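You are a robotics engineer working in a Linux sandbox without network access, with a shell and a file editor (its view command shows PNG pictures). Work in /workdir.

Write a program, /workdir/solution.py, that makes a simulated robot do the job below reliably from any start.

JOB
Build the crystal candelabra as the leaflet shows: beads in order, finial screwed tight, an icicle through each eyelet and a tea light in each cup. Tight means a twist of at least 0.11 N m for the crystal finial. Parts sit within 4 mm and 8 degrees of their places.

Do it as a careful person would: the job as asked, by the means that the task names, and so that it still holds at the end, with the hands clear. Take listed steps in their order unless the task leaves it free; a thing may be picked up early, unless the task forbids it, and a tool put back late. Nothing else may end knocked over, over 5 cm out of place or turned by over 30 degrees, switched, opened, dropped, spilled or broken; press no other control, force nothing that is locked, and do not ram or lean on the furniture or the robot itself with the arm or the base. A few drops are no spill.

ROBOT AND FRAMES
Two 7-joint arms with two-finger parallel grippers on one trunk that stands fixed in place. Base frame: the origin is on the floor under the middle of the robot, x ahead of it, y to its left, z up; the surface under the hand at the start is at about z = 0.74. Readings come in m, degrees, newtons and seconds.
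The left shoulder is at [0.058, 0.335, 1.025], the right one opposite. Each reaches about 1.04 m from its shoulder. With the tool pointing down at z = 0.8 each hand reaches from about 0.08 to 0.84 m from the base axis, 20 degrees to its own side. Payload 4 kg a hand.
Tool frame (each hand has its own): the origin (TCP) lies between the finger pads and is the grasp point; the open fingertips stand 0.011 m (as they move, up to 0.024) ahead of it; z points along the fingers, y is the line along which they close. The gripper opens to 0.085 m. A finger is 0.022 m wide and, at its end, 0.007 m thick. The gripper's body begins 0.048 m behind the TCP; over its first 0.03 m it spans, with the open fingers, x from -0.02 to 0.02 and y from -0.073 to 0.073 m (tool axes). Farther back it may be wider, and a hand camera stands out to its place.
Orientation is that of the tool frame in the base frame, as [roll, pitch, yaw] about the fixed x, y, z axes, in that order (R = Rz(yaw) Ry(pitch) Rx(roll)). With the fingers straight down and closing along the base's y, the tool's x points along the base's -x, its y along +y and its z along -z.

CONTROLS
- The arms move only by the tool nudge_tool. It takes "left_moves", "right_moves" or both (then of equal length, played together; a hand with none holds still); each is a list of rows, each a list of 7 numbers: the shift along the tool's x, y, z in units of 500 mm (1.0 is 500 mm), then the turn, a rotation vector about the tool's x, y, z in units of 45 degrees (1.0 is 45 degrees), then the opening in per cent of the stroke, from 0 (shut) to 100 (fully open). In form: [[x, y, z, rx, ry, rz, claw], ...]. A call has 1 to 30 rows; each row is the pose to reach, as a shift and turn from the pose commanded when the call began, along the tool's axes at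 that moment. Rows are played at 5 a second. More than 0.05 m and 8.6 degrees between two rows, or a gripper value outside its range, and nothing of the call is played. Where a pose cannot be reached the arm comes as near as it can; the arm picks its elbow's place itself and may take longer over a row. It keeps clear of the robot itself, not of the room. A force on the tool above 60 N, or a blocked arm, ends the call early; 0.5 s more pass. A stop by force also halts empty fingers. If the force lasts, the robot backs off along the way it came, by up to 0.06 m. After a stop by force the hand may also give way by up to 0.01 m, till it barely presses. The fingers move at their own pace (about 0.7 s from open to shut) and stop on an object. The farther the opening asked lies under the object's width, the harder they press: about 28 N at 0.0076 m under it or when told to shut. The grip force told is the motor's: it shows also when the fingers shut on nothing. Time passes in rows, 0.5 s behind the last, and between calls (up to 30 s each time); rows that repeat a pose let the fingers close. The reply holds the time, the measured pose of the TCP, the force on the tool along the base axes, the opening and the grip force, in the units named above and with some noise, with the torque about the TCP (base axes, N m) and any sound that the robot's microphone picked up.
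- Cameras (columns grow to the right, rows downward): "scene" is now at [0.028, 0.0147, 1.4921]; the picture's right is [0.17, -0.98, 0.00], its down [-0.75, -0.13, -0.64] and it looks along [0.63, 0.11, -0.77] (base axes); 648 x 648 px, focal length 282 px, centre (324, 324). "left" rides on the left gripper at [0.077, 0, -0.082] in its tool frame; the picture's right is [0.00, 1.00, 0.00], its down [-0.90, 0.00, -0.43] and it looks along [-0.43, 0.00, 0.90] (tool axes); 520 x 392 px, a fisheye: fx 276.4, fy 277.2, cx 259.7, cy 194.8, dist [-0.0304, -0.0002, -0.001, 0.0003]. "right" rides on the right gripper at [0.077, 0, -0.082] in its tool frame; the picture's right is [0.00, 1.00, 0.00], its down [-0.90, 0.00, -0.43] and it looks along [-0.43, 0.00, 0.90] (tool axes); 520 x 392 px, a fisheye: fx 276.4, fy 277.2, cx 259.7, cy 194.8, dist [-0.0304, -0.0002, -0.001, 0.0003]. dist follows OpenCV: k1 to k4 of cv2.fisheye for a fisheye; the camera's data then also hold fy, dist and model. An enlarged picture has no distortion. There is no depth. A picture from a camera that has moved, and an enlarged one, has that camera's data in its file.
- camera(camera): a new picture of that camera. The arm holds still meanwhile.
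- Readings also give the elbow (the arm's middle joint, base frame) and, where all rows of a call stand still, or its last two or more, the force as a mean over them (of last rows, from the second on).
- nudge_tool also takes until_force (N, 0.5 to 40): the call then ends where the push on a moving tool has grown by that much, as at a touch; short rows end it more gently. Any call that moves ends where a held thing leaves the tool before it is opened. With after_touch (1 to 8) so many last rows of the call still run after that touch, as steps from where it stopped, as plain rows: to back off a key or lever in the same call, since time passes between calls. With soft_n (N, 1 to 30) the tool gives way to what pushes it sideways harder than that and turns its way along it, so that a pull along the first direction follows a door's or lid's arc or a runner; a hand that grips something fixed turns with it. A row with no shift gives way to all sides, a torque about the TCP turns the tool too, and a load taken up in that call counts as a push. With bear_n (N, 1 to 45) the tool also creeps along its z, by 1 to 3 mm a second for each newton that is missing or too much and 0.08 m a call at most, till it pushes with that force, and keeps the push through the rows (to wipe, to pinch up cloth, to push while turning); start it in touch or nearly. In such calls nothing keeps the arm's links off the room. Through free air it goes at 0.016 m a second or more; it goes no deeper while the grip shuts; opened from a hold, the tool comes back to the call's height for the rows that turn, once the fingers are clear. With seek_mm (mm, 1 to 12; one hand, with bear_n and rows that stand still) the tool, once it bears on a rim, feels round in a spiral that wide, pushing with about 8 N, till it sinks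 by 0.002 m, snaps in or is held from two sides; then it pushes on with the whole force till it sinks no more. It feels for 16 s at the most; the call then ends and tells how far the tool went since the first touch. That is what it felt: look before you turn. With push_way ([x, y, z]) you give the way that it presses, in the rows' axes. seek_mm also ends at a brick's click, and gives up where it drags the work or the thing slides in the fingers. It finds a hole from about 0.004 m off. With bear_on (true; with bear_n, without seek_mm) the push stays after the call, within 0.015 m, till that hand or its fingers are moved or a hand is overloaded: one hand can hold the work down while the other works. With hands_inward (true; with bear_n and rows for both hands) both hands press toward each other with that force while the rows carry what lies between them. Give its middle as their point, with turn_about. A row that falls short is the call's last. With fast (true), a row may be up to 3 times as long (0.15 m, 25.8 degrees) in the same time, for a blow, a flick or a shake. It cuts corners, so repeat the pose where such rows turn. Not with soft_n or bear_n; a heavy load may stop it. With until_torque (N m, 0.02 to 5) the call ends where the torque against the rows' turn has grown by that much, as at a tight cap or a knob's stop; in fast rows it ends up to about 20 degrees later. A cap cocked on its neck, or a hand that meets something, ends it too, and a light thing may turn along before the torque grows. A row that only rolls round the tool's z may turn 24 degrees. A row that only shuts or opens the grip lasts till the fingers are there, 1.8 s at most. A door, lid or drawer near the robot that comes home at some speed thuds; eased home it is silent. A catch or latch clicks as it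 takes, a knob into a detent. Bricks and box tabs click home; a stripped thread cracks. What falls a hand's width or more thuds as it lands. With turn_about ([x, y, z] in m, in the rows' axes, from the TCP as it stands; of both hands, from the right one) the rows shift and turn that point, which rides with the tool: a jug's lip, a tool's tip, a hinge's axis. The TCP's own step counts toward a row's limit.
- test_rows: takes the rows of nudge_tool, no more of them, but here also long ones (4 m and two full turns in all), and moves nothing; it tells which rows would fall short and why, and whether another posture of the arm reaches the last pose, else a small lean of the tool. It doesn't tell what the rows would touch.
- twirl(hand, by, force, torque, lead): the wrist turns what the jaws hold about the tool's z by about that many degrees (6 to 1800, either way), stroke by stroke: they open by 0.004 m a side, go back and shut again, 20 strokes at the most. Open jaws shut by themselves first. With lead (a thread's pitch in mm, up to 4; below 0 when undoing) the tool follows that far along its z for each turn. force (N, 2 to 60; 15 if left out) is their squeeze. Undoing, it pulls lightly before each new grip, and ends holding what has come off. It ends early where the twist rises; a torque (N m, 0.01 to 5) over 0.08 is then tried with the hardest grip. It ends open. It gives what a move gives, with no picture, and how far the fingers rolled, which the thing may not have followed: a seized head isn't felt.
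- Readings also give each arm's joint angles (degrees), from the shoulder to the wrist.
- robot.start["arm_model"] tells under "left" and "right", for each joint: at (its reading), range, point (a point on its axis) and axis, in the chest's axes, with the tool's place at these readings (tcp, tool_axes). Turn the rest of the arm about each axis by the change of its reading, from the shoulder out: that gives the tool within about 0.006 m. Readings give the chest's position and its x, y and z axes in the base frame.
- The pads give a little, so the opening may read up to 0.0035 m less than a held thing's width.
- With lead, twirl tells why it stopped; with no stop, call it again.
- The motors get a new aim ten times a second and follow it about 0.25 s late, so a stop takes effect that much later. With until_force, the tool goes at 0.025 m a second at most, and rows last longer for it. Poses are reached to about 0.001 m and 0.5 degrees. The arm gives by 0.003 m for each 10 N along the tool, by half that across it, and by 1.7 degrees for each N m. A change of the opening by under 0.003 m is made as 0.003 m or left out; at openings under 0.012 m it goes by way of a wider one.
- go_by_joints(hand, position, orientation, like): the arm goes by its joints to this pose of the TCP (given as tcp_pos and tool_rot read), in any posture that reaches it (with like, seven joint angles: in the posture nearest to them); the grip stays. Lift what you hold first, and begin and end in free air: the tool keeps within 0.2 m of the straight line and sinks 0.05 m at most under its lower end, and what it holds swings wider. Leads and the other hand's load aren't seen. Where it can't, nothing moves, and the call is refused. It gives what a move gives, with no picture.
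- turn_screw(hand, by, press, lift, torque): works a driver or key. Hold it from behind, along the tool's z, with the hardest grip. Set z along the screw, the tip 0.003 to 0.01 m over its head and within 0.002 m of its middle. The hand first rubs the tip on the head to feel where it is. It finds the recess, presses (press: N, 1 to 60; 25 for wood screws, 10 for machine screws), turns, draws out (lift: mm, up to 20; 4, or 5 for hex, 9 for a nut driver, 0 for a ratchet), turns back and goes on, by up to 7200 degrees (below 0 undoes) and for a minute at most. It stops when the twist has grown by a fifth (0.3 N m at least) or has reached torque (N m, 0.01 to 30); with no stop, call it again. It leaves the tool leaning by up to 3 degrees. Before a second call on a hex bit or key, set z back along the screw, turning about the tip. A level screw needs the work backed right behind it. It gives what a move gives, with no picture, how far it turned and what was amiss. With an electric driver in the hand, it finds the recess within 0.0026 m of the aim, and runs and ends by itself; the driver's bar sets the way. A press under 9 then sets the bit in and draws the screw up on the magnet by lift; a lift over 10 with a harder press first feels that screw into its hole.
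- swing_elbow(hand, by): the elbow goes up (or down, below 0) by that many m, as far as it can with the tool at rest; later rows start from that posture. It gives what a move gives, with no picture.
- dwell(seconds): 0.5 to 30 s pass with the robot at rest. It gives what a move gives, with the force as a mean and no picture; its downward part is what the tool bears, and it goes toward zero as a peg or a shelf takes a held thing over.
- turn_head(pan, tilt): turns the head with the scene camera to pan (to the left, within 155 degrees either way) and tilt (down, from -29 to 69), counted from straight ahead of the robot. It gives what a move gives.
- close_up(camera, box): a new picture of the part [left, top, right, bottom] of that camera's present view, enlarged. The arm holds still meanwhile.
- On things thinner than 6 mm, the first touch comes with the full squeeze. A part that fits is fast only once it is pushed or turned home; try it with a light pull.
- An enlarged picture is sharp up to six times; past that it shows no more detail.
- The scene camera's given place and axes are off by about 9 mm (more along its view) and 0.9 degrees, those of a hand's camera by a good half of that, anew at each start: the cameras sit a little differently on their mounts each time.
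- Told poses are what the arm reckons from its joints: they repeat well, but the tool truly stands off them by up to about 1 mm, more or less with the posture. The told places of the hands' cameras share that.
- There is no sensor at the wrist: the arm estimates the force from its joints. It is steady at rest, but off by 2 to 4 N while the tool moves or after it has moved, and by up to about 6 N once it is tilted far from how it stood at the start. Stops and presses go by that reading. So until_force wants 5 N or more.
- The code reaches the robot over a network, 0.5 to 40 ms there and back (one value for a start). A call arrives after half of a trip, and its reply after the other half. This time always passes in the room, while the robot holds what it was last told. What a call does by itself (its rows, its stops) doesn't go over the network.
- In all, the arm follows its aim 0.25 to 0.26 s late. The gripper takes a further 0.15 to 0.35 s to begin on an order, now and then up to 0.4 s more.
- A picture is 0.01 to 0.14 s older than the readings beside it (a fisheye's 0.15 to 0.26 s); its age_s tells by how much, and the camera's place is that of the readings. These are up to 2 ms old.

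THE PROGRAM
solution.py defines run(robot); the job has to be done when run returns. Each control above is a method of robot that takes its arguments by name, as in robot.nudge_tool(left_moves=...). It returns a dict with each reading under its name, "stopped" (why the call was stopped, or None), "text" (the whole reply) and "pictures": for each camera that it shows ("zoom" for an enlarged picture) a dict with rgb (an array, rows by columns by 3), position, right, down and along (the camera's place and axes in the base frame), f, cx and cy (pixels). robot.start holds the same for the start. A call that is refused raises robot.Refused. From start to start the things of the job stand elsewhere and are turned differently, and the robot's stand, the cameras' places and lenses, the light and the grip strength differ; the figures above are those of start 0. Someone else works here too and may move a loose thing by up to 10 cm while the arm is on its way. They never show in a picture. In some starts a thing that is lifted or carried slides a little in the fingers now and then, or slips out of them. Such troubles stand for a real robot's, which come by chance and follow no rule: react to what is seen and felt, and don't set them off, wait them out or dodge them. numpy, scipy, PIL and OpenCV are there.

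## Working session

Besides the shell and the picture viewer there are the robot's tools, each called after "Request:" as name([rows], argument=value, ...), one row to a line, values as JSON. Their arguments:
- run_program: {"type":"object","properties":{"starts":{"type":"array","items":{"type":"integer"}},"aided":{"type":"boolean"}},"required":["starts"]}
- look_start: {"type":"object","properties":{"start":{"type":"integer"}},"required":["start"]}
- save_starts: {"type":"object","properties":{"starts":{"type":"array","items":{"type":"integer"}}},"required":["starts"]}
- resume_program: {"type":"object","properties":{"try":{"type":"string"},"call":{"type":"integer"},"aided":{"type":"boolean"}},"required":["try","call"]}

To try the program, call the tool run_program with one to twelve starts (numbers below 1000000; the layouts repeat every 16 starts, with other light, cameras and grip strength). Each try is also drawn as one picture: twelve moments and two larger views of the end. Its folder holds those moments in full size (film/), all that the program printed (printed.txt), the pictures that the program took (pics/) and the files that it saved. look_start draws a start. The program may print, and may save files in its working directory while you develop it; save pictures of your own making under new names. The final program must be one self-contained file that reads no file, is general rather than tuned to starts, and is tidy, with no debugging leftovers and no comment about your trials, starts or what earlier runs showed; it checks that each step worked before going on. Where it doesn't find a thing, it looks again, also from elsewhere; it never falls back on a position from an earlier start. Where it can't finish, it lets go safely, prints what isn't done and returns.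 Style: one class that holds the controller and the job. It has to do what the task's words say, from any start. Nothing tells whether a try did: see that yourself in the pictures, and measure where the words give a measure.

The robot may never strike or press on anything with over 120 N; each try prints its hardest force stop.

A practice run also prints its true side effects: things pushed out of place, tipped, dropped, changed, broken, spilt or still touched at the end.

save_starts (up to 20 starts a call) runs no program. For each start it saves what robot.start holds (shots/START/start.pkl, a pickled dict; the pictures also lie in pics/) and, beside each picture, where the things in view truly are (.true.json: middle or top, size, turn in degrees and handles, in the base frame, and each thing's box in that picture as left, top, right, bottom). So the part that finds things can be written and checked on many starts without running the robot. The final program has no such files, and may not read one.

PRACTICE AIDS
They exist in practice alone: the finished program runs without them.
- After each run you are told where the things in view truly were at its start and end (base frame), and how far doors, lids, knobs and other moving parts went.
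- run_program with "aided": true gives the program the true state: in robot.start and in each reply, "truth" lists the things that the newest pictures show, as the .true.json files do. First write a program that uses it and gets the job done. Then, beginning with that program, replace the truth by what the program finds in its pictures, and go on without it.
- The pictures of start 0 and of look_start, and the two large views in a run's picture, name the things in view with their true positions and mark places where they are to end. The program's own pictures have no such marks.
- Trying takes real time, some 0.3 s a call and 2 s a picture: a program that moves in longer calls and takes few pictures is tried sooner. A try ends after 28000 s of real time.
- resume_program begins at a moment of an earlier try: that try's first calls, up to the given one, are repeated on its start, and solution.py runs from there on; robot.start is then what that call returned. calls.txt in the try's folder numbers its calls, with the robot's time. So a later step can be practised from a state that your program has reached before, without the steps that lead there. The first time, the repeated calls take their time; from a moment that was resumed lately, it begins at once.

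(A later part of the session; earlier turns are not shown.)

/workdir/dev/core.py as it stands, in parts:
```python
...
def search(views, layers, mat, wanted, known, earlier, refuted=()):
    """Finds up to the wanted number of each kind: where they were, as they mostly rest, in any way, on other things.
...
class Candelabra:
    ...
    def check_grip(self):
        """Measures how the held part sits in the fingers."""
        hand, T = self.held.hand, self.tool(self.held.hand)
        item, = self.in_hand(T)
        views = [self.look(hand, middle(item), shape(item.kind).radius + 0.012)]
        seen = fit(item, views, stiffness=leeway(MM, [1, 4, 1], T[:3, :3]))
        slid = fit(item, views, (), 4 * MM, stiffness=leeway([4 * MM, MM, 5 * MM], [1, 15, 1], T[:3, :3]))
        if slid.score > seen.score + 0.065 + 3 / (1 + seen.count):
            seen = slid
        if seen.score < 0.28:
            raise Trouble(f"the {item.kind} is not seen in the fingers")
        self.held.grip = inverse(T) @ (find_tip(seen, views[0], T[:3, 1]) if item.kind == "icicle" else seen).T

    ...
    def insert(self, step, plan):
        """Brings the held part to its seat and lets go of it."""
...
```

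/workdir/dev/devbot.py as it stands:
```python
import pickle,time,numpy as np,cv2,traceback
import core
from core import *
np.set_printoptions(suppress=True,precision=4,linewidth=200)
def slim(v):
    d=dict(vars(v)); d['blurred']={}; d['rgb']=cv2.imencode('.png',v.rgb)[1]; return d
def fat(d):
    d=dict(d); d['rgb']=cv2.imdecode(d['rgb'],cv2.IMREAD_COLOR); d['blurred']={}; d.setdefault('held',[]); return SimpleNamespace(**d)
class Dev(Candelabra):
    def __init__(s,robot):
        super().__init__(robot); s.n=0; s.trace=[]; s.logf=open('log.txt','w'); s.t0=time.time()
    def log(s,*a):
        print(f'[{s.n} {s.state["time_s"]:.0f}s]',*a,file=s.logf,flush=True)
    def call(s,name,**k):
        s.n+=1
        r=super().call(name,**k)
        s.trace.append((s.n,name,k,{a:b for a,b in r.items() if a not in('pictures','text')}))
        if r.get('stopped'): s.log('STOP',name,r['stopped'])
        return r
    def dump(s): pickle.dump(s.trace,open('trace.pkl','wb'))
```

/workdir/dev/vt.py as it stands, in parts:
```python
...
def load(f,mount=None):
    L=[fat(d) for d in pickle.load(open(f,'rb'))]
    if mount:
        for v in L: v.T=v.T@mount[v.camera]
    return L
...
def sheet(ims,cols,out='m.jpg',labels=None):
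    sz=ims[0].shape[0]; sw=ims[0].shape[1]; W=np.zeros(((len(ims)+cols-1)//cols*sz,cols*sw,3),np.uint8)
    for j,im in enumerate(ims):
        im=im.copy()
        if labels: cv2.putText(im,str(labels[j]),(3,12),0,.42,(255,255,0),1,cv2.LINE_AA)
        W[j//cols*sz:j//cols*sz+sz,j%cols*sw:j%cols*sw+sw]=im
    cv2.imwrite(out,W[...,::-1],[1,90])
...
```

Request:
run_program(starts=[118,119,120,121,122,123])

```text
start 118: the program ran to its end; ended at 1290 s after 976 calls; force stops 0; side effects: none; picture: runs/045_start118/film.png
truly, at the start (base frame, m): candelabra base middle [0.525, -0.005, 0.84], turned 111.0 degrees; silver stem foot middle [0.6, -0.218, 0.761], turned 147.0 degrees; teal crystal bead middle [0.516, -0.111, 0.762], turned -94.0 degrees; rhinestone spacer middle [0.604, -0.139, 0.753], turned 72.0 degrees; clear crystal ball middle [0.68, -0.287, 0.759], turned 180.0 degrees; rhinestone spacer middle [0.333, -0.182, 0.753], turned 145.0 degrees; candelabra crown middle [0.555, 0.257, 0.757], turned -94.0 degrees; teal crystal bead middle [0.44, -0.241, 0.762], turned 85.0 degrees; crystal peg cup middle [0.327, 0.049, 0.765], turned -3.0 degrees; gold tea light middle [0.321, 0.138, 0.765], turned -71.0 degrees; teal icicle middle [0.481, 0.12, 0.787], turned -94.0 degrees; crystal peg cup middle [0.482, -0.182, 0.765], turned 172.0 degrees; gold tea light middle [0.417, 0.111, 0.767], turned -130.0 degrees; teal icicle middle [0.523, 0.117, 0.787], turned -94.0 degrees; crystal peg cup middle [0.29, -0.3, 0.757], turned 10.0 degrees; gold tea light middle [0.327, 0.307, 0.764], turned 44.0 degrees
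truly, at the end (base frame, m): candelabra base middle [0.525, -0.004, 0.84], turned 111.0 degrees; silver stem foot middle [0.525, -0.004, 0.774], turned 157.0 degrees; teal crystal bead middle [0.525, -0.005, 0.801], turned -75.0 degrees; rhinestone spacer middle [0.525, -0.005, 0.82], turned 86.0 degrees; clear crystal ball middle [0.525, -0.004, 0.844], turned -142.0 degrees; rhinestone spacer middle [0.524, -0.005, 0.868], turned -140.0 degrees; candelabra crown middle [0.525, -0.004, 0.882], turned -159.0 degrees; teal crystal bead middle [0.525, -0.004, 0.905], turned 167.0 degrees; crystal peg cup middle [0.598, 0.024, 0.893], turned 30.0 degrees; gold tea light middle [0.553, -0.076, 0.92], turned 21.0 degrees; teal icicle middle [0.558, 0.067, 0.865], turned -103.0 degrees; crystal peg cup middle [0.452, -0.031, 0.893], turned -167.0 degrees; gold tea light middle [0.599, 0.024, 0.92], turned -147.0 degrees; teal icicle middle [0.596, -0.036, 0.865], turned -132.0 degrees; crystal peg cup middle [0.553, -0.077, 0.893], turned 52.0 degrees; gold tea light middle [0.453, -0.031, 0.92], turned 95.0 degrees
Looking again: the finial is not where it was
The candelabra is built.

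start 119: the program ran to its end; ended at 1244 s after 871 calls; force stops 0; side effects: none; picture: runs/045_start119/film.png
truly, at the start (base frame, m): candelabra base middle [0.533, -0.032, 0.84], turned -100.0 degrees; silver stem foot middle [0.601, -0.199, 0.761], turned 57.0 degrees; teal crystal bead middle [0.485, -0.181, 0.762], turned 74.0 degrees; rhinestone spacer middle [0.621, -0.067, 0.753], turned -25.0 degrees; clear crystal ball middle [0.705, -0.292, 0.759], turned 105.0 degrees; rhinestone spacer middle [0.315, -0.265, 0.753], turned 82.0 degrees; candelabra crown middle [0.633, 0.297, 0.757], turned 88.0 degrees; teal crystal bead middle [0.31, -0.37, 0.762], turned 92.0 degrees; crystal peg cup middle [0.406, -0.042, 0.765], turned -14.0 degrees; gold tea light middle [0.438, 0.388, 0.763], turned -138.0 degrees; teal icicle middle [0.524, 0.084, 0.787], turned -100.0 degrees; crystal peg cup middle [0.48, -0.406, 0.765], turned -114.0 degrees; gold tea light middle [0.462, 0.292, 0.767], turned -22.0 degrees; teal icicle middle [0.565, 0.077, 0.787], turned -100.0 degrees; crystal peg cup middle [0.343, -0.04, 0.757], turned -93.0 degrees; gold tea light middle [0.366, 0.134, 0.764], turned -78.0 degrees
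truly, at the end (base frame, m): candelabra base middle [0.532, -0.033, 0.84], turned -100.0 degrees; silver stem foot middle [0.532, -0.032, 0.774], turned 67.0 degrees; teal crystal bead middle [0.532, -0.032, 0.801], turned 79.0 degrees; rhinestone spacer middle [0.533, -0.032, 0.82], turned -25.0 degrees; clear crystal ball middle [0.533, -0.033, 0.844], turned 141.0 degrees; rhinestone spacer middle [0.533, -0.033, 0.868], turned 168.0 degrees; candelabra crown middle [0.532, -0.033, 0.882], turned 80.0 degrees; teal crystal bead middle [0.532, -0.032, 0.905], turned -134.0 degrees; crystal peg cup middle [0.518, -0.11, 0.893], turned -55.0 degrees; gold tea light middle [0.547, 0.044, 0.92], turned 157.0 degrees; teal icicle middle [0.577, -0.097, 0.865], turned -117.0 degrees; crystal peg cup middle [0.546, 0.043, 0.893], turned -51.0 degrees; gold tea light middle [0.455, -0.02, 0.92], turned -40.0 degrees; teal icicle middle [0.469, -0.078, 0.865], turned -112.0 degrees; crystal peg cup middle [0.456, -0.019, 0.893], turned -92.0 degrees; gold tea light middle [0.518, -0.11, 0.92], turned 19.0 degrees
The candelabra is built.

start 120: the program ran to its end; ended at 1345 s after 903 calls; force stops 0; side effects: none; picture: runs/045_start120/film.png
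truly, at the start (base frame, m): candelabra base middle [0.566, 0.076, 0.84], turned -4.0 degrees; silver stem foot middle [0.696, -0.056, 0.761], turned 157.0 degrees; teal crystal bead middle [0.381, -0.057, 0.756], turned -74.0 degrees; rhinestone spacer middle [0.737, 0.051, 0.749], turned -16.0 degrees; clear crystal ball middle [0.754, -0.235, 0.767], turned -3.0 degrees; rhinestone spacer middle [0.454, -0.217, 0.753], turned 158.0 degrees; candelabra crown middle [0.568, 0.397, 0.757], turned 5.0 degrees; teal crystal bead middle [0.591, -0.163, 0.762], turned -35.0 degrees; crystal peg cup middle [0.591, -0.043, 0.765], turned -175.0 degrees; gold tea light middle [0.422, 0.497, 0.759], turned -22.0 degrees; teal icicle middle [0.54, 0.183, 0.787], turned -83.0 degrees; crystal peg cup middle [0.44, -0.138, 0.765], turned 169.0 degrees; gold tea light middle [0.368, 0.199, 0.764], turned 128.0 degrees; teal icicle middle [0.581, 0.188, 0.787], turned -83.0 degrees; crystal peg cup middle [0.636, -0.245, 0.765], turned -116.0 degrees; gold tea light middle [0.362, 0.421, 0.767], turned -166.0 degrees
truly, at the end (base frame, m): candelabra base middle [0.566, 0.076, 0.84], turned -4.0 degrees; silver stem foot middle [0.565, 0.076, 0.774], turned -172.0 degrees; teal crystal bead middle [0.566, 0.076, 0.905], turned 70.0 degrees; rhinestone spacer middle [0.565, 0.076, 0.82], turned 12.0 degrees; clear crystal ball middle [0.565, 0.075, 0.844], turned 32.0 degrees; rhinestone spacer middle [0.565, 0.076, 0.868], turned -161.0 degrees; candelabra crown middle [0.566, 0.076, 0.882], turned -5.0 degrees; teal crystal bead middle [0.565, 0.076, 0.801], turned 13.0 degrees; crystal peg cup middle [0.559, -0.002, 0.893], turned 177.0 degrees; gold tea light middle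 [0.644, 0.068, 0.92], turned -63.0 degrees; teal icicle middle [0.616, 0.016, 0.865], turned -88.0 degrees; crystal peg cup middle [0.488, 0.082, 0.893], turned -158.0 degrees; gold tea light middle [0.559, -0.001, 0.92], turned -138.0 degrees; teal icicle middle [0.506, 0.025, 0.865], turned -98.0 degrees; crystal peg cup middle [0.572, 0.153, 0.893], turned -151.0 degrees; gold tea light middle [0.489, 0.083, 0.92], turned 175.0 degrees
The candelabra is built.

start 121: the program ran to its end; ended at 1226 s after 860 calls; force stops 0; side effects: none; picture: runs/045_start121/film.png
truly, at the start (base frame, m): candelabra base middle [0.595, -0.064, 0.84], turned -98.0 degrees; silver stem foot middle [0.704, -0.03, 0.761], turned 77.0 degrees; teal crystal bead middle [0.39, -0.238, 0.762], turned 1.0 degrees; rhinestone spacer middle [0.722, -0.148, 0.753], turned -123.0 degrees; clear crystal ball middle [0.765, -0.353, 0.759], turned 69.0 degrees; rhinestone spacer middle [0.373, -0.381, 0.753], turned -128.0 degrees; candelabra crown middle [0.708, 0.189, 0.757], turned -92.0 degrees; teal crystal bead middle [0.648, -0.505, 0.754], turned 99.0 degrees; crystal peg cup middle [0.384, -0.321, 0.765], turned -92.0 degrees; gold tea light middle [0.674, 0.377, 0.759], turned 79.0 degrees; teal icicle middle [0.582, 0.052, 0.787], turned -98.0 degrees; crystal peg cup middle [0.576, -0.436, 0.765], turned -156.0 degrees; gold tea light middle [0.563, 0.376, 0.759], turned 146.0 degrees; teal icicle middle [0.624, 0.046, 0.787], turned -98.0 degrees; crystal peg cup middle [0.457, -0.03, 0.765], turned -13.0 degrees; gold tea light middle [0.428, 0.11, 0.765], turned 78.0 degrees
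truly, at the end (base frame, m): candelabra base middle [0.595, -0.063, 0.84], turned -99.0 degrees; silver stem foot middle [0.595, -0.063, 0.774], turned 82.0 degrees; teal crystal bead middle [0.594, -0.063, 0.905], turned 102.0 degrees; rhinestone spacer middle [0.595, -0.064, 0.82], turned -102.0 degrees; clear crystal ball middle [0.595, -0.063, 0.844], turned 100.0 degrees; candelabra crown middle [0.595, -0.064, 0.882], turned -100.0 degrees; teal crystal bead middle [0.595, -0.064, 0.801], turned 150.0 degrees; crystal peg cup middle [0.581, -0.141, 0.893], turned -4.0 degrees; gold tea light middle [0.608, 0.013, 0.92], turned 53.0 degrees; teal icicle middle [0.55, 0.001, 0.865], turned -119.0 degrees; crystal peg cup middle [0.671, -0.077, 0.893], turned -169.0 degrees; gold tea light middle [0.518, -0.05, 0.92], turned 112.0 degrees; teal icicle middle [0.531, -0.108, 0.865], turned -109.0 degrees; crystal peg cup middle [0.608, 0.013, 0.893], turned 10.0 degrees; gold tea light middle [0.671, -0.077, 0.92], turned -34.0 degrees; teal icicle middle [0.658, -0.019, 0.865], turned -90.0 degrees
The candelabra is built.

start 122: the program ran to its end; ended at 1406 s after 1045 calls; force stops 0; side effects: none; picture: runs/045_start122/film.png
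truly, at the start (base frame, m): candelabra base middle [0.545, 0.186, 0.84], turned -76.0 degrees; silver stem foot middle [0.696, 0.089, 0.761], turned -55.0 degrees; teal crystal bead middle [0.609, -0.125, 0.762], turned 108.0 degrees; rhinestone spacer middle [0.676, 0.212, 0.753], turned 176.0 degrees; clear crystal ball middle [0.705, -0.106, 0.767], turned 107.0 degrees; rhinestone spacer middle [0.463, 0.155, 0.753], turned 102.0 degrees; candelabra crown middle [0.505, 0.522, 0.757], turned -128.0 degrees; teal crystal bead middle [0.683, -0.22, 0.754], turned 131.0 degrees; crystal peg cup middle [0.465, -0.214, 0.765], turned -166.0 degrees; gold tea light middle [0.312, 0.338, 0.765], turned -6.0 degrees; teal icicle middle [0.491, 0.289, 0.787], turned -76.0 degrees; crystal peg cup middle [0.391, 0.156, 0.765], turned -96.0 degrees; gold tea light middle [0.435, 0.243, 0.767], turned -81.0 degrees; teal icicle middle [0.532, 0.299, 0.787], turned -76.0 degrees; crystal peg cup middle [0.431, -0.028, 0.765], turned 43.0 degrees; gold tea light middle [0.279, 0.458, 0.764], turned -45.0 degrees
truly, at the end (base frame, m): candelabra base middle [0.546, 0.186, 0.84], turned -76.0 degrees; silver stem foot middle [0.546, 0.186, 0.774], turned -34.0 degrees; teal crystal bead middle [0.546, 0.186, 0.905], turned -133.0 degrees; rhinestone spacer middle [0.546, 0.186, 0.82], turned 172.0 degrees; clear crystal ball middle [0.546, 0.186, 0.844], turned 152.0 degrees; rhinestone spacer middle [0.545, 0.186, 0.868], turned 135.0 degrees; candelabra crown middle [0.546, 0.186, 0.882], turned -167.0 degrees; teal crystal bead middle [0.547, 0.186, 0.801], turned -146.0 degrees; crystal peg cup middle [0.563, 0.11, 0.893], turned 150.0 degrees; gold tea light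 middle [0.47, 0.169, 0.92], turned 77.0 degrees; teal icicle middle [0.612, 0.144, 0.865], turned -86.0 degrees; crystal peg cup middle [0.622, 0.203, 0.893], turned -76.0 degrees; gold tea light middle [0.562, 0.109, 0.92], turned -84.0 degrees; teal icicle middle [0.505, 0.12, 0.865], turned -113.0 degrees; crystal peg cup middle [0.47, 0.168, 0.893], turned 66.0 degrees; gold tea light middle [0.622, 0.203, 0.92], turned 35.0 degrees
Looking again: the icicle does not go in
The candelabra is built.

start 123: the program ran to its end; ended at 1996 s after 1791 calls; force stops 0; side effects: none; picture: runs/045_start123/film.png
truly, at the start (base frame, m): candelabra base middle [0.465, 0.04, 0.84], turned -93.0 degrees; silver stem foot middle [0.564, 0.001, 0.761], turned 89.0 degrees; teal crystal bead middle [0.424, -0.129, 0.762], turned 170.0 degrees; rhinestone spacer middle [0.617, 0.058, 0.749], turned -17.0 degrees; clear crystal ball middle [0.552, -0.212, 0.767], turned -156.0 degrees; rhinestone spacer middle [0.468, -0.266, 0.753], turned -80.0 degrees; candelabra crown middle [0.512, 0.293, 0.757], turned -93.0 degrees; teal crystal bead middle [0.295, 0.009, 0.762], turned -18.0 degrees; crystal peg cup middle [0.316, -0.331, 0.759], turned 14.0 degrees; gold tea light middle [0.298, 0.139, 0.767], turned 1.0 degrees; teal icicle middle [0.443, 0.154, 0.787], turned -93.0 degrees; crystal peg cup middle [0.359, 0.081, 0.765], turned 167.0 degrees; gold tea light middle [0.348, 0.248, 0.767], turned -11.0 degrees; teal icicle middle [0.485, 0.152, 0.787], turned -93.0 degrees; crystal peg cup middle [0.316, -0.14, 0.762], turned -83.0 degrees; gold tea light middle [0.283, 0.271, 0.764], turned -169.0 degrees
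truly, at the end (base frame, m): candelabra base middle [0.493, 0.039, 0.84], turned -95.0 degrees; silver stem foot middle [0.493, 0.039, 0.774], turned 89.0 degrees; teal crystal bead middle [0.493, 0.039, 0.905], turned -172.0 degrees; rhinestone spacer middle [0.493, 0.039, 0.82], turned -21.0 degrees; clear crystal ball middle [0.494, 0.039, 0.844], turned -123.0 degrees; rhinestone spacer middle [0.493, 0.039, 0.868], turned -34.0 degrees; candelabra crown middle [0.494, 0.039, 0.882], turned -97.0 degrees; teal crystal bead middle [0.493, 0.039, 0.801], turned 9.0 degrees; crystal peg cup middle [0.485, -0.038, 0.893], turned -115.0 degrees; gold tea light middle [0.457, 0.761, 0.758], turned -91.0 degrees; teal icicle middle [0.542, -0.021, 0.865], turned -119.0 degrees; crystal peg cup middle [0.571, 0.03, 0.893], turned -158.0 degrees; gold tea light middle [0.572, 0.03, 0.92], turned -49.0 degrees; teal icicle middle [0.433, -0.009, 0.865], turned -106.0 degrees; crystal peg cup middle [0.503, 0.116, 0.893], turned -148.0 degrees; gold tea light middle [0.503, 0.117, 0.92], turned -111.0 degrees
Looking again: the icicle is not in its place
Looking again: the light slipped out
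Looking again: the light cannot be reached
Looking again: the base was not found
Looking again: the base was not found
Looking again: the base was not found
Looking again: the base was not found
Looking again: the base was not found
Looking again: the base was not found
Not done: light, putting the candelabra back
```

View /workdir/runs/045_start123/film.png

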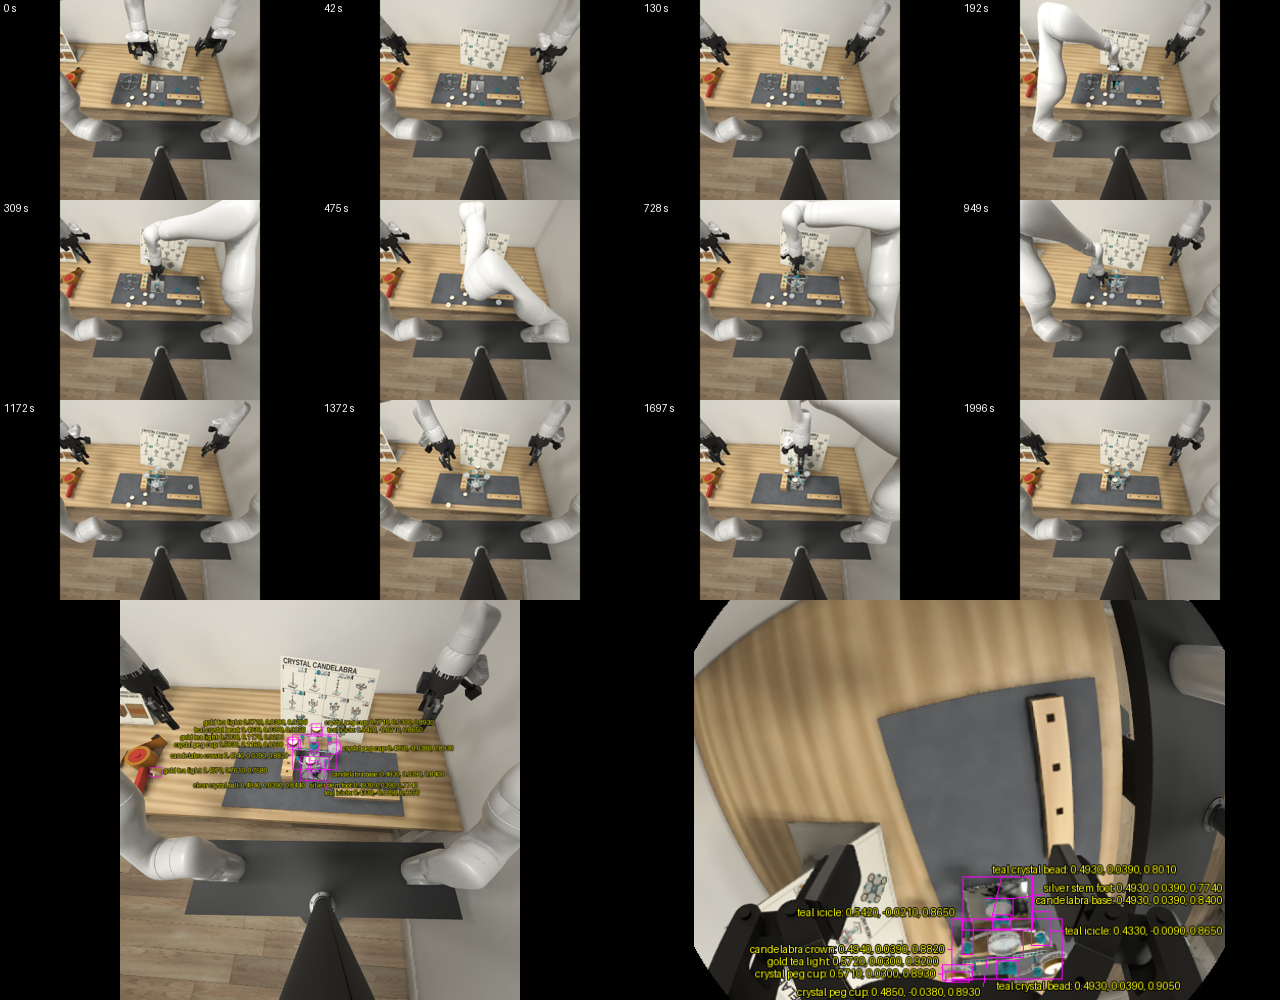

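```bash
cd /workdir; ls runs/045_start123; ls runs/045_start123/pics | wc -l; ls runs/045_start123/pics | head -4; ls runs/045_start123/pics | tail -4; ls runs/045_start123/film; grep -v -E "close_up$|nudge_tool$" runs/045_start123/calls.txt | tail -30 | cut -c1-220; cat dev/full.py | head -60
```

```text
calls.txt
film
film.png
pics
printed.txt
solution.py
2152
000_left.json
000_left.png
000_right.json
000_right.png
996_zoom.json
996_zoom.png
999_zoom.json
999_zoom.png
00_0s.png
01_42s.png
02_130s.png
03_192s.png
04_309s.png
05_475s.png
06_728s.png
07_949s.png
08_1172s.png
09_1372s.png
10_1697s.png
11_1996s.png
1 0.0 s camera
2 2.8 s swing_elbow
5 9.0 s camera
13 11.9 s camera
21 14.3 s camera
29 16.8 s camera
37 20.9 s camera
45 23.8 s camera
53 27.5 s camera
61 33.9 s camera
69 36.8 s camera
77 39.3 s camera
85 41.7 s camera
93 45.8 s camera
101 48.7 s camera
109 52.4 s camera
141 130.2 s go_by_joints
166 180.7 s go_by_joints
201 232.2 s swing_elbow
484 743.2 s go_by_joints
729 1057.0 s go_by_joints
780 1143.4 s go_by_joints
1055 1414.8 s go_by_joints
1451 1777.5 s go_by_joints
from vt import *
import inspect,io
_fit=core.fit
class Full(Dev):
    KEEP=('home','mat','scenery','built','loose','mount','parked','opening','held','surveys','lens','offered','tried','refuted','screwed','tight','inspected')
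    def __init__(s,robot):
        super().__init__(robot); s.ims=[]; s.labels=[]; s.pics=[]; s.sheetno=0
        def fit2(item,views,others=(),*a,**k):
            r=_fit(item,views,others,*a,**k); who=inspect.stack(0)[1].function.replace('find_detail','find_seat')
            if who in('measure','take','check_grip','find_seat','in_place','refit'):
                R=s.tool(s.held.hand)[:3,:3] if who=='check_grip' else np.eye(3)
                d=R.T@(middle(r)-middle(item))*1e3; w=R.T@np.degrees(turn_vector(r.T[:3,:3]@item.T[:3,:3].T))
                s.log(f'  fit {who} {item.kind} {r.score:.2f} n{r.count} d{d.round(1)} w{w.round(1)}'+(' slid' if who=='check_grip' and a else ''))
                if who=='check_grip' and a and r.score<=s.last+.08: return r
                s.last=r.score
                near=k.get('near'); crop=(near[0],near[1]) if near else (middle(r),shape(r.kind).radius*1.15+.006)
                for v in views[:2] if who!='refit' else []:
                    s.ims.append(draw(v,[r],others,size=260,crop=crop)); s.labels.append(f'{s.n} {who} {r.score:.2f}'); v.blurred={}
                s.pics.append(dict(n=s.n,who=who,item=item.T.copy(),kind=item.kind,res=r.T.copy(),others=[(o.kind,o.T.copy()) for o in others],views=[slimj(v) for v in views[:2]],a=a,k=k))
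            return r
        core.fit=fit2; core.print=s.say
    def say(s,*a): s.log('PRINT',*a)
    def call(s,name,**k):
        r=super().call(name,**k)
        if r.get('heard'): s.log('HEARD',r['heard'])
        return r
    def flush(s,name):
        if s.ims: sheet(s.ims,6,f's{s.sheetno:02d}_{name}.jpg',s.labels); pickle.dump(s.pics,open(f's{s.sheetno:02d}.pkl','wb')); s.sheetno+=1
        s.ims=[]; s.labels=[]; s.pics=[]
    def make_out(s,views,spots):
        pickle.dump(dict(views=[slimj(v) for v in views],spots=spots,mat=s.mat,scenery=s.scenery,built=s.built,loose=s.loose),open(f'scan{s.surveys}.pkl','wb'))
        super().make_out(views,spots); s.log('world',' '.join(f'{i.kind}{np.round(middle(i)[:2],3).tolist()}'+(f'@{tilt(i):.0f}' if tilt(i)>1 else '') for i in s.loose+s.parts()[:1]),'missing',dict(s.missing()))
    def inspect(s):
        pickle.dump({k:getattr(s,k) for k in s.KEEP},open(f'ck{s.n}.pkl','wb')); s.log('STEP inspect'); sa=s.scan_all
        def scan():
            v,x=sa(); pickle.dump(dict(views=[slimj(w) for w in v],spots=x,mat=s.mat,scenery=s.scenery,built=s.built,loose=s.loose),open('scan99.pkl','wb')); return v,x
        s.scan_all=scan
        try: super().inspect()
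        finally: s.flush('inspect'); s.scan_all=sa
    def measure(s,item,views):
        r=super().measure(item,views); s.log(f'  measured {r.score if hasattr(r,"score") else -1:.2f} tilt {tilt(r):.0f} d{((middle(r)-middle(item))*1e3).round(1)}'); return r
    def take(s,item,goals,entry,plan):
        s.log('take',item.kind,middle(item).round(3),f'tilt {tilt(item):.0f}','seat' if entry else 'aside',plan.hand,plan.grip.pitch,f'{plan.cost:.1f}')
        p=super().take(item,goals,entry,plan); lean=lambda T:angle(T[:3,2],-UP)
        s.log(' took',p and f'pitch {p.grip.pitch} lift {p.grip.lift} lean {lean(p.pick):.0f},{lean(p.place):.0f} drop {p.drop*1e3:.0f} w {s.state[p.hand+"_grip_width"]} F {s.state[p.hand+"_gripper_force"]}'); return p
    def carry(s,plan):
        s.log('CARRY',plan.hand,plan.path[0][:3,3].round(3),plan.path[-1][:3,3].round(3),round(heading(inverse(plan.path[0])@plan.path[-1])),len(plan.path)); super().carry(plan)
    def pull_out(s,item):
        s.log('PULL?',item.kind,middle(item).round(3)); return super().pull_out(item)
    def lower(s,goal,start):
        r=super().lower(goal,start); h=s.held.hand; s.log(f' lower left {r*1e3:.1f} off',((s.tool(h)[:2,3]-goal[:2,3])*1e3).round(1),s.state[h+'_force']); return r
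    def stroke(s,hand,T,deg):
        r=super().stroke(hand,T,deg); S=s.state; s.log(f' stroke {s.screwed} twist {r:.2f}',S[hand+'_tcp_pos'],s.trace[-2][3][hand+'_force'],s.trace[-2][3][hand+'_grip_width'],S[hand+'_joint angles'][::6]); return r
    def screw_tight(s):
        pickle.dump({k:getattr(s,k) for k in s.KEEP},open(f'ck{s.n}.pkl','wb')); s.log('STEP screw')
        try: super().screw_tight()
        finally: s.flush('screw')
    def build(s,step):
        pickle.dump({k:getattr(s,k) for k in s.KEEP},open(f'ck{s.n}.pkl','wb')); s.log('STEP',len(s.built),step.kind,f'real {time.time()-s.t0:.0f} cpu {time.process_time():.0f}')
        try: super().build(step)
```

```bash
cd /workdir; python - <<'E'
import re
L=[l.split() for l in open('runs/045_start123/calls.txt') if l[0].isdigit()]
s=''
for l in L[860:]:
    c={'close_up':'c','nudge_tool':'N'}.get(l[3],'?')
    if int(l[0])%100==0 or not s: s+=f'\n{l[0]} {l[1]} '
    s+=c
print(s)
E
cat runs/045_start123/pics/996_zoom.json; echo; sed -n 60,90p dev/full.py; cat dev/vt.py | head -40
```

```text
861 1192.4 cccccNccccccNccccccNcccccNNcNcNNcNNNNcN
900 1237.7 cNcNNNNNcNcNNcNcNNcNNNNcNcNcNNNNNcNcNNcNcNNcNNNNcNNNNccccccNccccccNccccccNccccccNccccccNccccccNccccc
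1000 1345.2 NNNccccccNccccccNccccccNcccccNccccccNccccccNcccccNNNcNc?NNcNcNNcNNNNcNcNcNNNNNcNcNNcNcNNcNNNNcNcNcNN
1100 1491.0 NNNcNcNccccccNcccccNcccccNcccccNccccccNccccccNccccccNNccccccNcccccNcccccNcccccNccccccNccccccNccccccN
1200 1610.7 NNNNNNNNccccccNccccccNccccccNccccccNccccccNccccccNcccccNNNccccccNccccccNccccccNccccccNccccccNccccccN
1300 1681.7 cccccNNccccccNccccccNccccccNccccccNccccccNccccccNcccccNNNccccccNccccccNccccccNcccccNccccccNccccccNcc
1400 1741.2 cccNNccccccNcccccNcccccNcccccNccccccNccccccNccccccN?NNccccccNcccccNcccccNcccccNccccccNccccccNccccccN
1500 1818.1 NccccccNccccccNccccccNccccccNccccccNccccccNcccccNNNccccccNccccccNccccccNccccccNccccccNccccccNcccccNN
1600 1879.6 ccccccNccccccNccccccNcccccNccccccNccccccNcccccNNNccccccNccccccNccccccNccccccNccccccNccccccNcccccNNcc
1700 1940.1 ccccNcccccNcccccNcccccNccccccNccccccNccccccNNNccccccNcccccNcccccNcccccNccccccNccccccNccccccN
{"position": [0.2648, 0.1662, 0.9599], "right": [0.6296, 0.7769, 0.0023], "down": [0.7562, -0.6134, 0.2276], "along": [0.1782, -0.1416, -0.9738], "f": 1005.2, "cx": 274.6, "cy": 283.1, "age_s": 0.206}
        try: super().build(step)
        finally: s.flush(step.kind)
def slimj(v):
    d=dict(vars(v)); d['blurred']={}; d['rgb']=cv2.imencode('.jpg',v.rgb,[1,97])[1]; return d
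def go(robot,ck=None,cls=Full):
    c=cls(robot)
    try:
        if ck:
            vars(c).update(pickle.load(open(ck,'rb'))); rec=c.recover; c.recover=lambda:setattr(c,'recover',rec)
        c.run()
    except Exception: c.log(traceback.format_exc())
    finally: c.flush('end'); c.dump(); print('built',len(c.built)-1,'calls',c.n)
import sys,os; sys.path.insert(0,'/workdir/dev')
from devbot import *
def load(f,mount=None):
    L=[fat(d) for d in pickle.load(open(f,'rb'))]
    if mount:
        for v in L: v.T=v.T@mount[v.camera]
    return L
def draw(v,items,others=(),size=None,crop=None,col=(255,0,0)):
    k=2; im=cv2.resize(v.rgb,None,fx=k,fy=k,interpolation=cv2.INTER_CUBIC)
    for it in items:
        p,a=seen_outline(it,v,[o for o in others if o is not it])
        for q in project(v,p): cv2.circle(im,(int(round((q[0]+.5)*k*16-8)),int(round((q[1]+.5)*k*16-8))),26,col,-1,cv2.LINE_AA,4)
    if crop is not None:
        c=(project(v,crop[0])+.5)*k; r=v.f*crop[1]/np.linalg.norm(crop[0]-v.T[:3,3])*k
        im=cv2.warpAffine(im,np.array([[size/2/r,0,size/2-c[0]*size/2/r],[0,size/2/r,size/2-c[1]*size/2/r]]),(size,size),flags=cv2.INTER_LINEAR)
    return im if size is None else cv2.resize(im,(size,size),interpolation=cv2.INTER_AREA)
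def sheet(ims,cols,out='m.jpg',labels=None):
    sz=ims[0].shape[0]; sw=ims[0].shape[1]; W=np.zeros(((len(ims)+cols-1)//cols*sz,cols*sw,3),np.uint8)
    for j,im in enumerate(ims):
        im=im.copy()
        if labels: cv2.putText(im,str(labels[j]),(3,12),0,.42,(255,255,0),1,cv2.LINE_AA)
        W[j//cols*sz:j//cols*sz+sz,j%cols*sw:j%cols*sw+sw]=im
    cv2.imwrite(out,W[...,::-1],[1,90])
def tilt(it): return angle(it.T[:3,2],UP)
MOUNT=pickle.load(open('/workdir/dev/mounts.pkl','rb'))
def old(run,s=0):
    out=[]
    for e in pickle.load(open(f'/workdir/runs/{run}_start{s}/log.pkl','rb')):
        p=e['pic']; P=e['pose']
        v=SimpleNamespace(rgb=p['rgb'],f=p['f'],centre=np.array([p['cx'],p['cy']])-.5,T=told_pose(p)@MOUNT[s][e['hand']],blurred={},camera=e['hand'],hands=[],tag=e['tag'],pose=P,w=e['w'])
        out.append(v)
    return out
def ortho(v,O,ex,ey,xr,yr,size,grid=5,label=1):
    res=max(xr[1]-xr[0],yr[1]-yr[0])/size
    xs=xr[0]+(np.arange(size)+.5)*res; ys=yr[1]-(np.arange(size)+.5)*res
    X=O+(xs[None,:,None]*ex+ys[:,None,None]*ey)*MM
    im=cv2.remap(v.rgb,project(v,X).astype('f4'),None,cv2.INTER_CUBIC); o=im.copy()
    for g in np.arange(np.ceil(xr[0]/grid),xs[-1]/grid):
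        c=int((g*grid-xr[0])/res); cv2.line(o,(c,0),(c,size),(255,0,0) if g==0 else (0,160,255),1)
        if g%label==0: cv2.putText(im,f'{g*grid:.0f}',(c-6,10),0,0.36,(255,0,0))
```

```bash
cd /workdir; python - <<'E'
import sys; sys.path.insert(0,'dev')
from vt import *
import json
ims=[];lab=[]
for n in list(range(936,953))+[1052,1054,1058,1060,1063,1068,1070,1072]:
    f=f'runs/045_start123/pics/{n}_zoom'
    if os.path.exists(f+'.png'):
        j=json.load(open(f+'.json')); ims.append(cv2.resize(cv2.imread(f+'.png')[...,::-1],(250,250))); lab.append(f'{n} {np.round(j["position"],2)}')
sheet(ims,5,'/tmp/m.jpg',lab)
E
sed -n 940,956p runs/045_start123/calls.txt
```

```text
940 1302.0 s close_up
941 1303.8 s nudge_tool
942 1307.2 s nudge_tool
943 1307.2 s close_up
944 1309.2 s nudge_tool
945 1310.9 s nudge_tool
946 1312.7 s nudge_tool
947 1315.6 s nudge_tool
948 1315.7 s close_up
949 1317.7 s nudge_tool
950 1319.3 s nudge_tool
951 1321.0 s nudge_tool
952 1324.2 s nudge_tool
953 1324.2 s close_up
954 1324.3 s close_up
955 1324.3 s close_up
956 1324.4 s close_up
```

View /tmp/m.jpg

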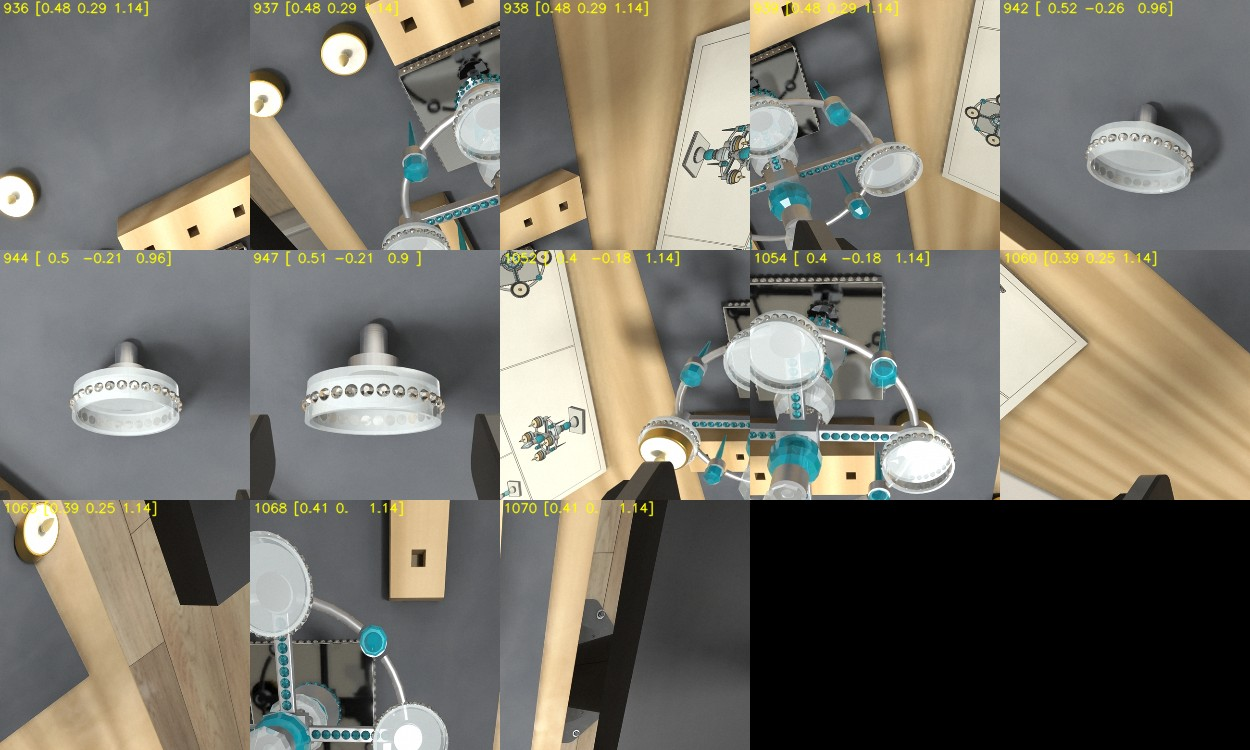

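```bash
cd /workdir; cat > dev/pics.py <<'E'
from vt import *
import json,glob
def picmap(run):
    calls=[int(l.split()[0]) for l in open(f'/workdir/runs/{run}/calls.txt') if l.strip().endswith('close_up')]
    fs=sorted(glob.glob(f'/workdir/runs/{run}/pics/*_zoom.png'),key=lambda f:int(f.split('/')[-1].split('_')[0])); print(len(calls),len(fs))
    return dict(zip(calls,fs))
if __name__=='__main__':
    M=picmap(sys.argv[1]); ims=[];lab=[]
    for a in sys.argv[2:]:
        a,b=map(int,a.split('-'))
        for n in range(a,b+1):
            if n in M: j=json.load(open(M[n][:-3]+'json')); ims.append(cv2.resize(cv2.imread(M[n])[...,::-1],(240,240))); lab.append(f'{n} {np.round(j["position"],2)}')
    sheet(ims,5,'/tmp/m.jpg',lab)
E
python dev/pics.py 045_start123 923-949; ls runs/045_start123/pics/*_zoom.png | sed 's/.*\///;s/_.*//' | sort -n | awk '{printf "%s ",$1}' | tail -c 1700 | head -c 900
```

```text
1058 1058
1440 1441 1442 1443 1445 1446 1447 1448 1449 1450 1452 1453 1454 1455 1456 1457 1459 1460 1461 1462 1463 1466 1467 1468 1469 1470 1471 1473 1474 1475 1476 1477 1479 1480 1481 1482 1483 1485 1486 1487 1488 1489 1491 1492 1493 1494 1495 1496 1498 1499 1500 1501 1502 1503 1505 1506 1507 1508 1509 1510 1515 1516 1517 1518 1519 1520 1523 1524 1525 1526 1527 1529 1530 1531 1532 1533 1535 1536 1537 1538 1539 1541 1542 1543 1544 1545 1546 1548 1549 1550 1551 1552 1553 1555 1556 1557 1558 1559 1560 1563 1564 1565 1566 1567 1568 1570 1571 1572 1573 1574 1575 1577 1578 1579 1580 1581 1582 1584 1585 1586 1587 1588 1589 1591 1592 1593 1594 1595 1596 1598 1599 1600 1601 1602 1603 1605 1606 1607 1608 1609 1613 1614 1615 1616 1617 1618 1620 1621 1622 1623 1624 1625 1627 1628 1629 1630 1631 1632 1634 1635 1636 1637 1638 1639 1641 1642 1643 1644 1645 1646 1648 1649 1650 1651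 1652 1653 1655 1656 1657 1658 
```

View /tmp/m.jpg

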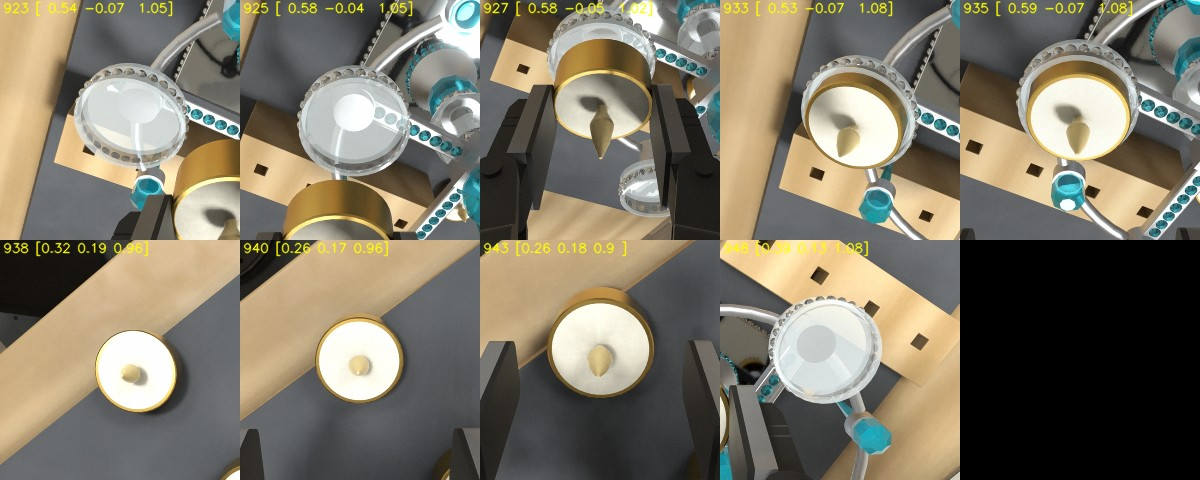

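```bash
cd /workdir; for f in runs/0{1,2,3,4}*/; do r=$(basename $f); case $r in 036*|037*|038*|039*|040*|035*) continue;; esac; x=$(cat $f/printed.txt $f/log.txt 2>/dev/null | grep -ohE "the [a-z]+ (slipped out|is not seen in the fingers|has slid too far|is not in its place|does not go in)" | sed 's/the //;s/slipped out/SLIP/;s/is not seen in the fingers/UNSEEN/;s/is not in its place/notplace/;s/does not go in/noin/' | uniq | tr '\n' ','); [ -n "$x" ] && echo "$r $x"; done | cut -c1-130; python - <<'E'
import glob,re,numpy as np
for f in sorted(glob.glob('/workdir/runs/02*/log.txt')):
    L=open(f).read().split('\n')
    for a,b in zip(L,L[1:]):
        if b.endswith('slid') and 'check_grip' in a:
            p=lambda s:re.search(r'check_grip (\w+) ([\d.]+) n(\d+) d\[(.*?)\] w\[(.*?)\]',s).groups()
            A,B=p(a),p(b); d=np.array(B[3].split(),float)
            if float(B[1])>float(A[1])+.08 and np.linalg.norm(d)>1.8: print(f.split('/')[-2],B[0],A[1],B[1],B[3],'|',B[4])
E
```

```text
015_start11 finial notplace,
015_start4 ball notplace,
018_start12 finial SLIP,
018_start3 bead SLIP,spacer SLIP,ball noin,
018_start7 icicle UNSEEN,
018_start9 cup notplace,
019_start3 cup SLIP,
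021_start19 foot noin,
021_start26 foot SLIP,cup SLIP,
022_start32 finial SLIP,
022_start33 foot noin,foot SLIP,
022_start36 bead SLIP,spacer SLIP,spacer notplace,
022_start41 bead SLIP,
022_start43 icicle notplace,
023_start50 ball SLIP,cup SLIP,
023_start51 finial SLIP,
023_start55 finial SLIP,
023_start62 crown SLIP,light SLIP,
024_start64 foot SLIP,
024_start69 crown SLIP,cup SLIP,
024_start70 spacer SLIP,cup SLIP,light SLIP,
024_start72 bead SLIP,light SLIP,
028_start2003 light SLIP,
028_start2009 spacer SLIP,ball SLIP,finial SLIP,light SLIP,
028_start2010 spacer SLIP,finial SLIP,icicle SLIP,
029_start74 light SLIP,
029_start78 bead SLIP,
029_start80 bead SLIP,cup SLIP,
029_start83 crown SLIP,
029_start84 spacer SLIP,
030_start104 spacer SLIP,finial SLIP,
030_start105 bead SLIP,
033_start107 spacer SLIP,ball SLIP,light SLIP,
033_start108 light SLIP,
033_start109 light SLIP,
033_start111 icicle UNSEEN,
041_start113 icicle notplace,
045_start122 icicle noin,
045_start123 icicle notplace,light SLIP,
021_start22 foot 0.55 0.67 -2.5  1.5  4.8 |  0.2  1.4 -0.1
021_start29 bead 0.61 0.82 -1.8  0.1  5.5 | 0.2 2.4 0.1
022_start43 foot 0.52 0.65 -2.7  0.7  3.7 |  0.2  1.3 -0. 
022_start43 icicle 0.58 0.69  3.5  0.4 -4.1 | -0.1  5.7  0.2
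022_start43 icicle 0.70 0.78  2.2 -0.3 -2.5 | -0.  -1.6  0. 
023_start60 icicle 0.50 0.63  3.6 -0.3 -0.9 | 0.3 6.  0.1
023_start63 icicle 0.58 0.66  1.9  0.5 -1.4 | -0.2  3.2  0. 
028_start2003 icicle 0.62 0.75  2.   0.7 -0.5 | 0.2 2.7 0.1
028_start2013 foot 0.23 0.35  0.1  0.4 -6.8 |   0.2 -12.   -0.5
028_start2013 icicle 0.68 0.77  2.4 -0.1 -1.3 | 0.1 2.4 0. 
028_start68 icicle 0.68 0.80 -2.   0.3 -1.6 |  0.1 -6.6  0.1
029_start78 crown 0.44 0.71 -0.3  0.1  6.8 |  0.3  0.3 -0.2
```

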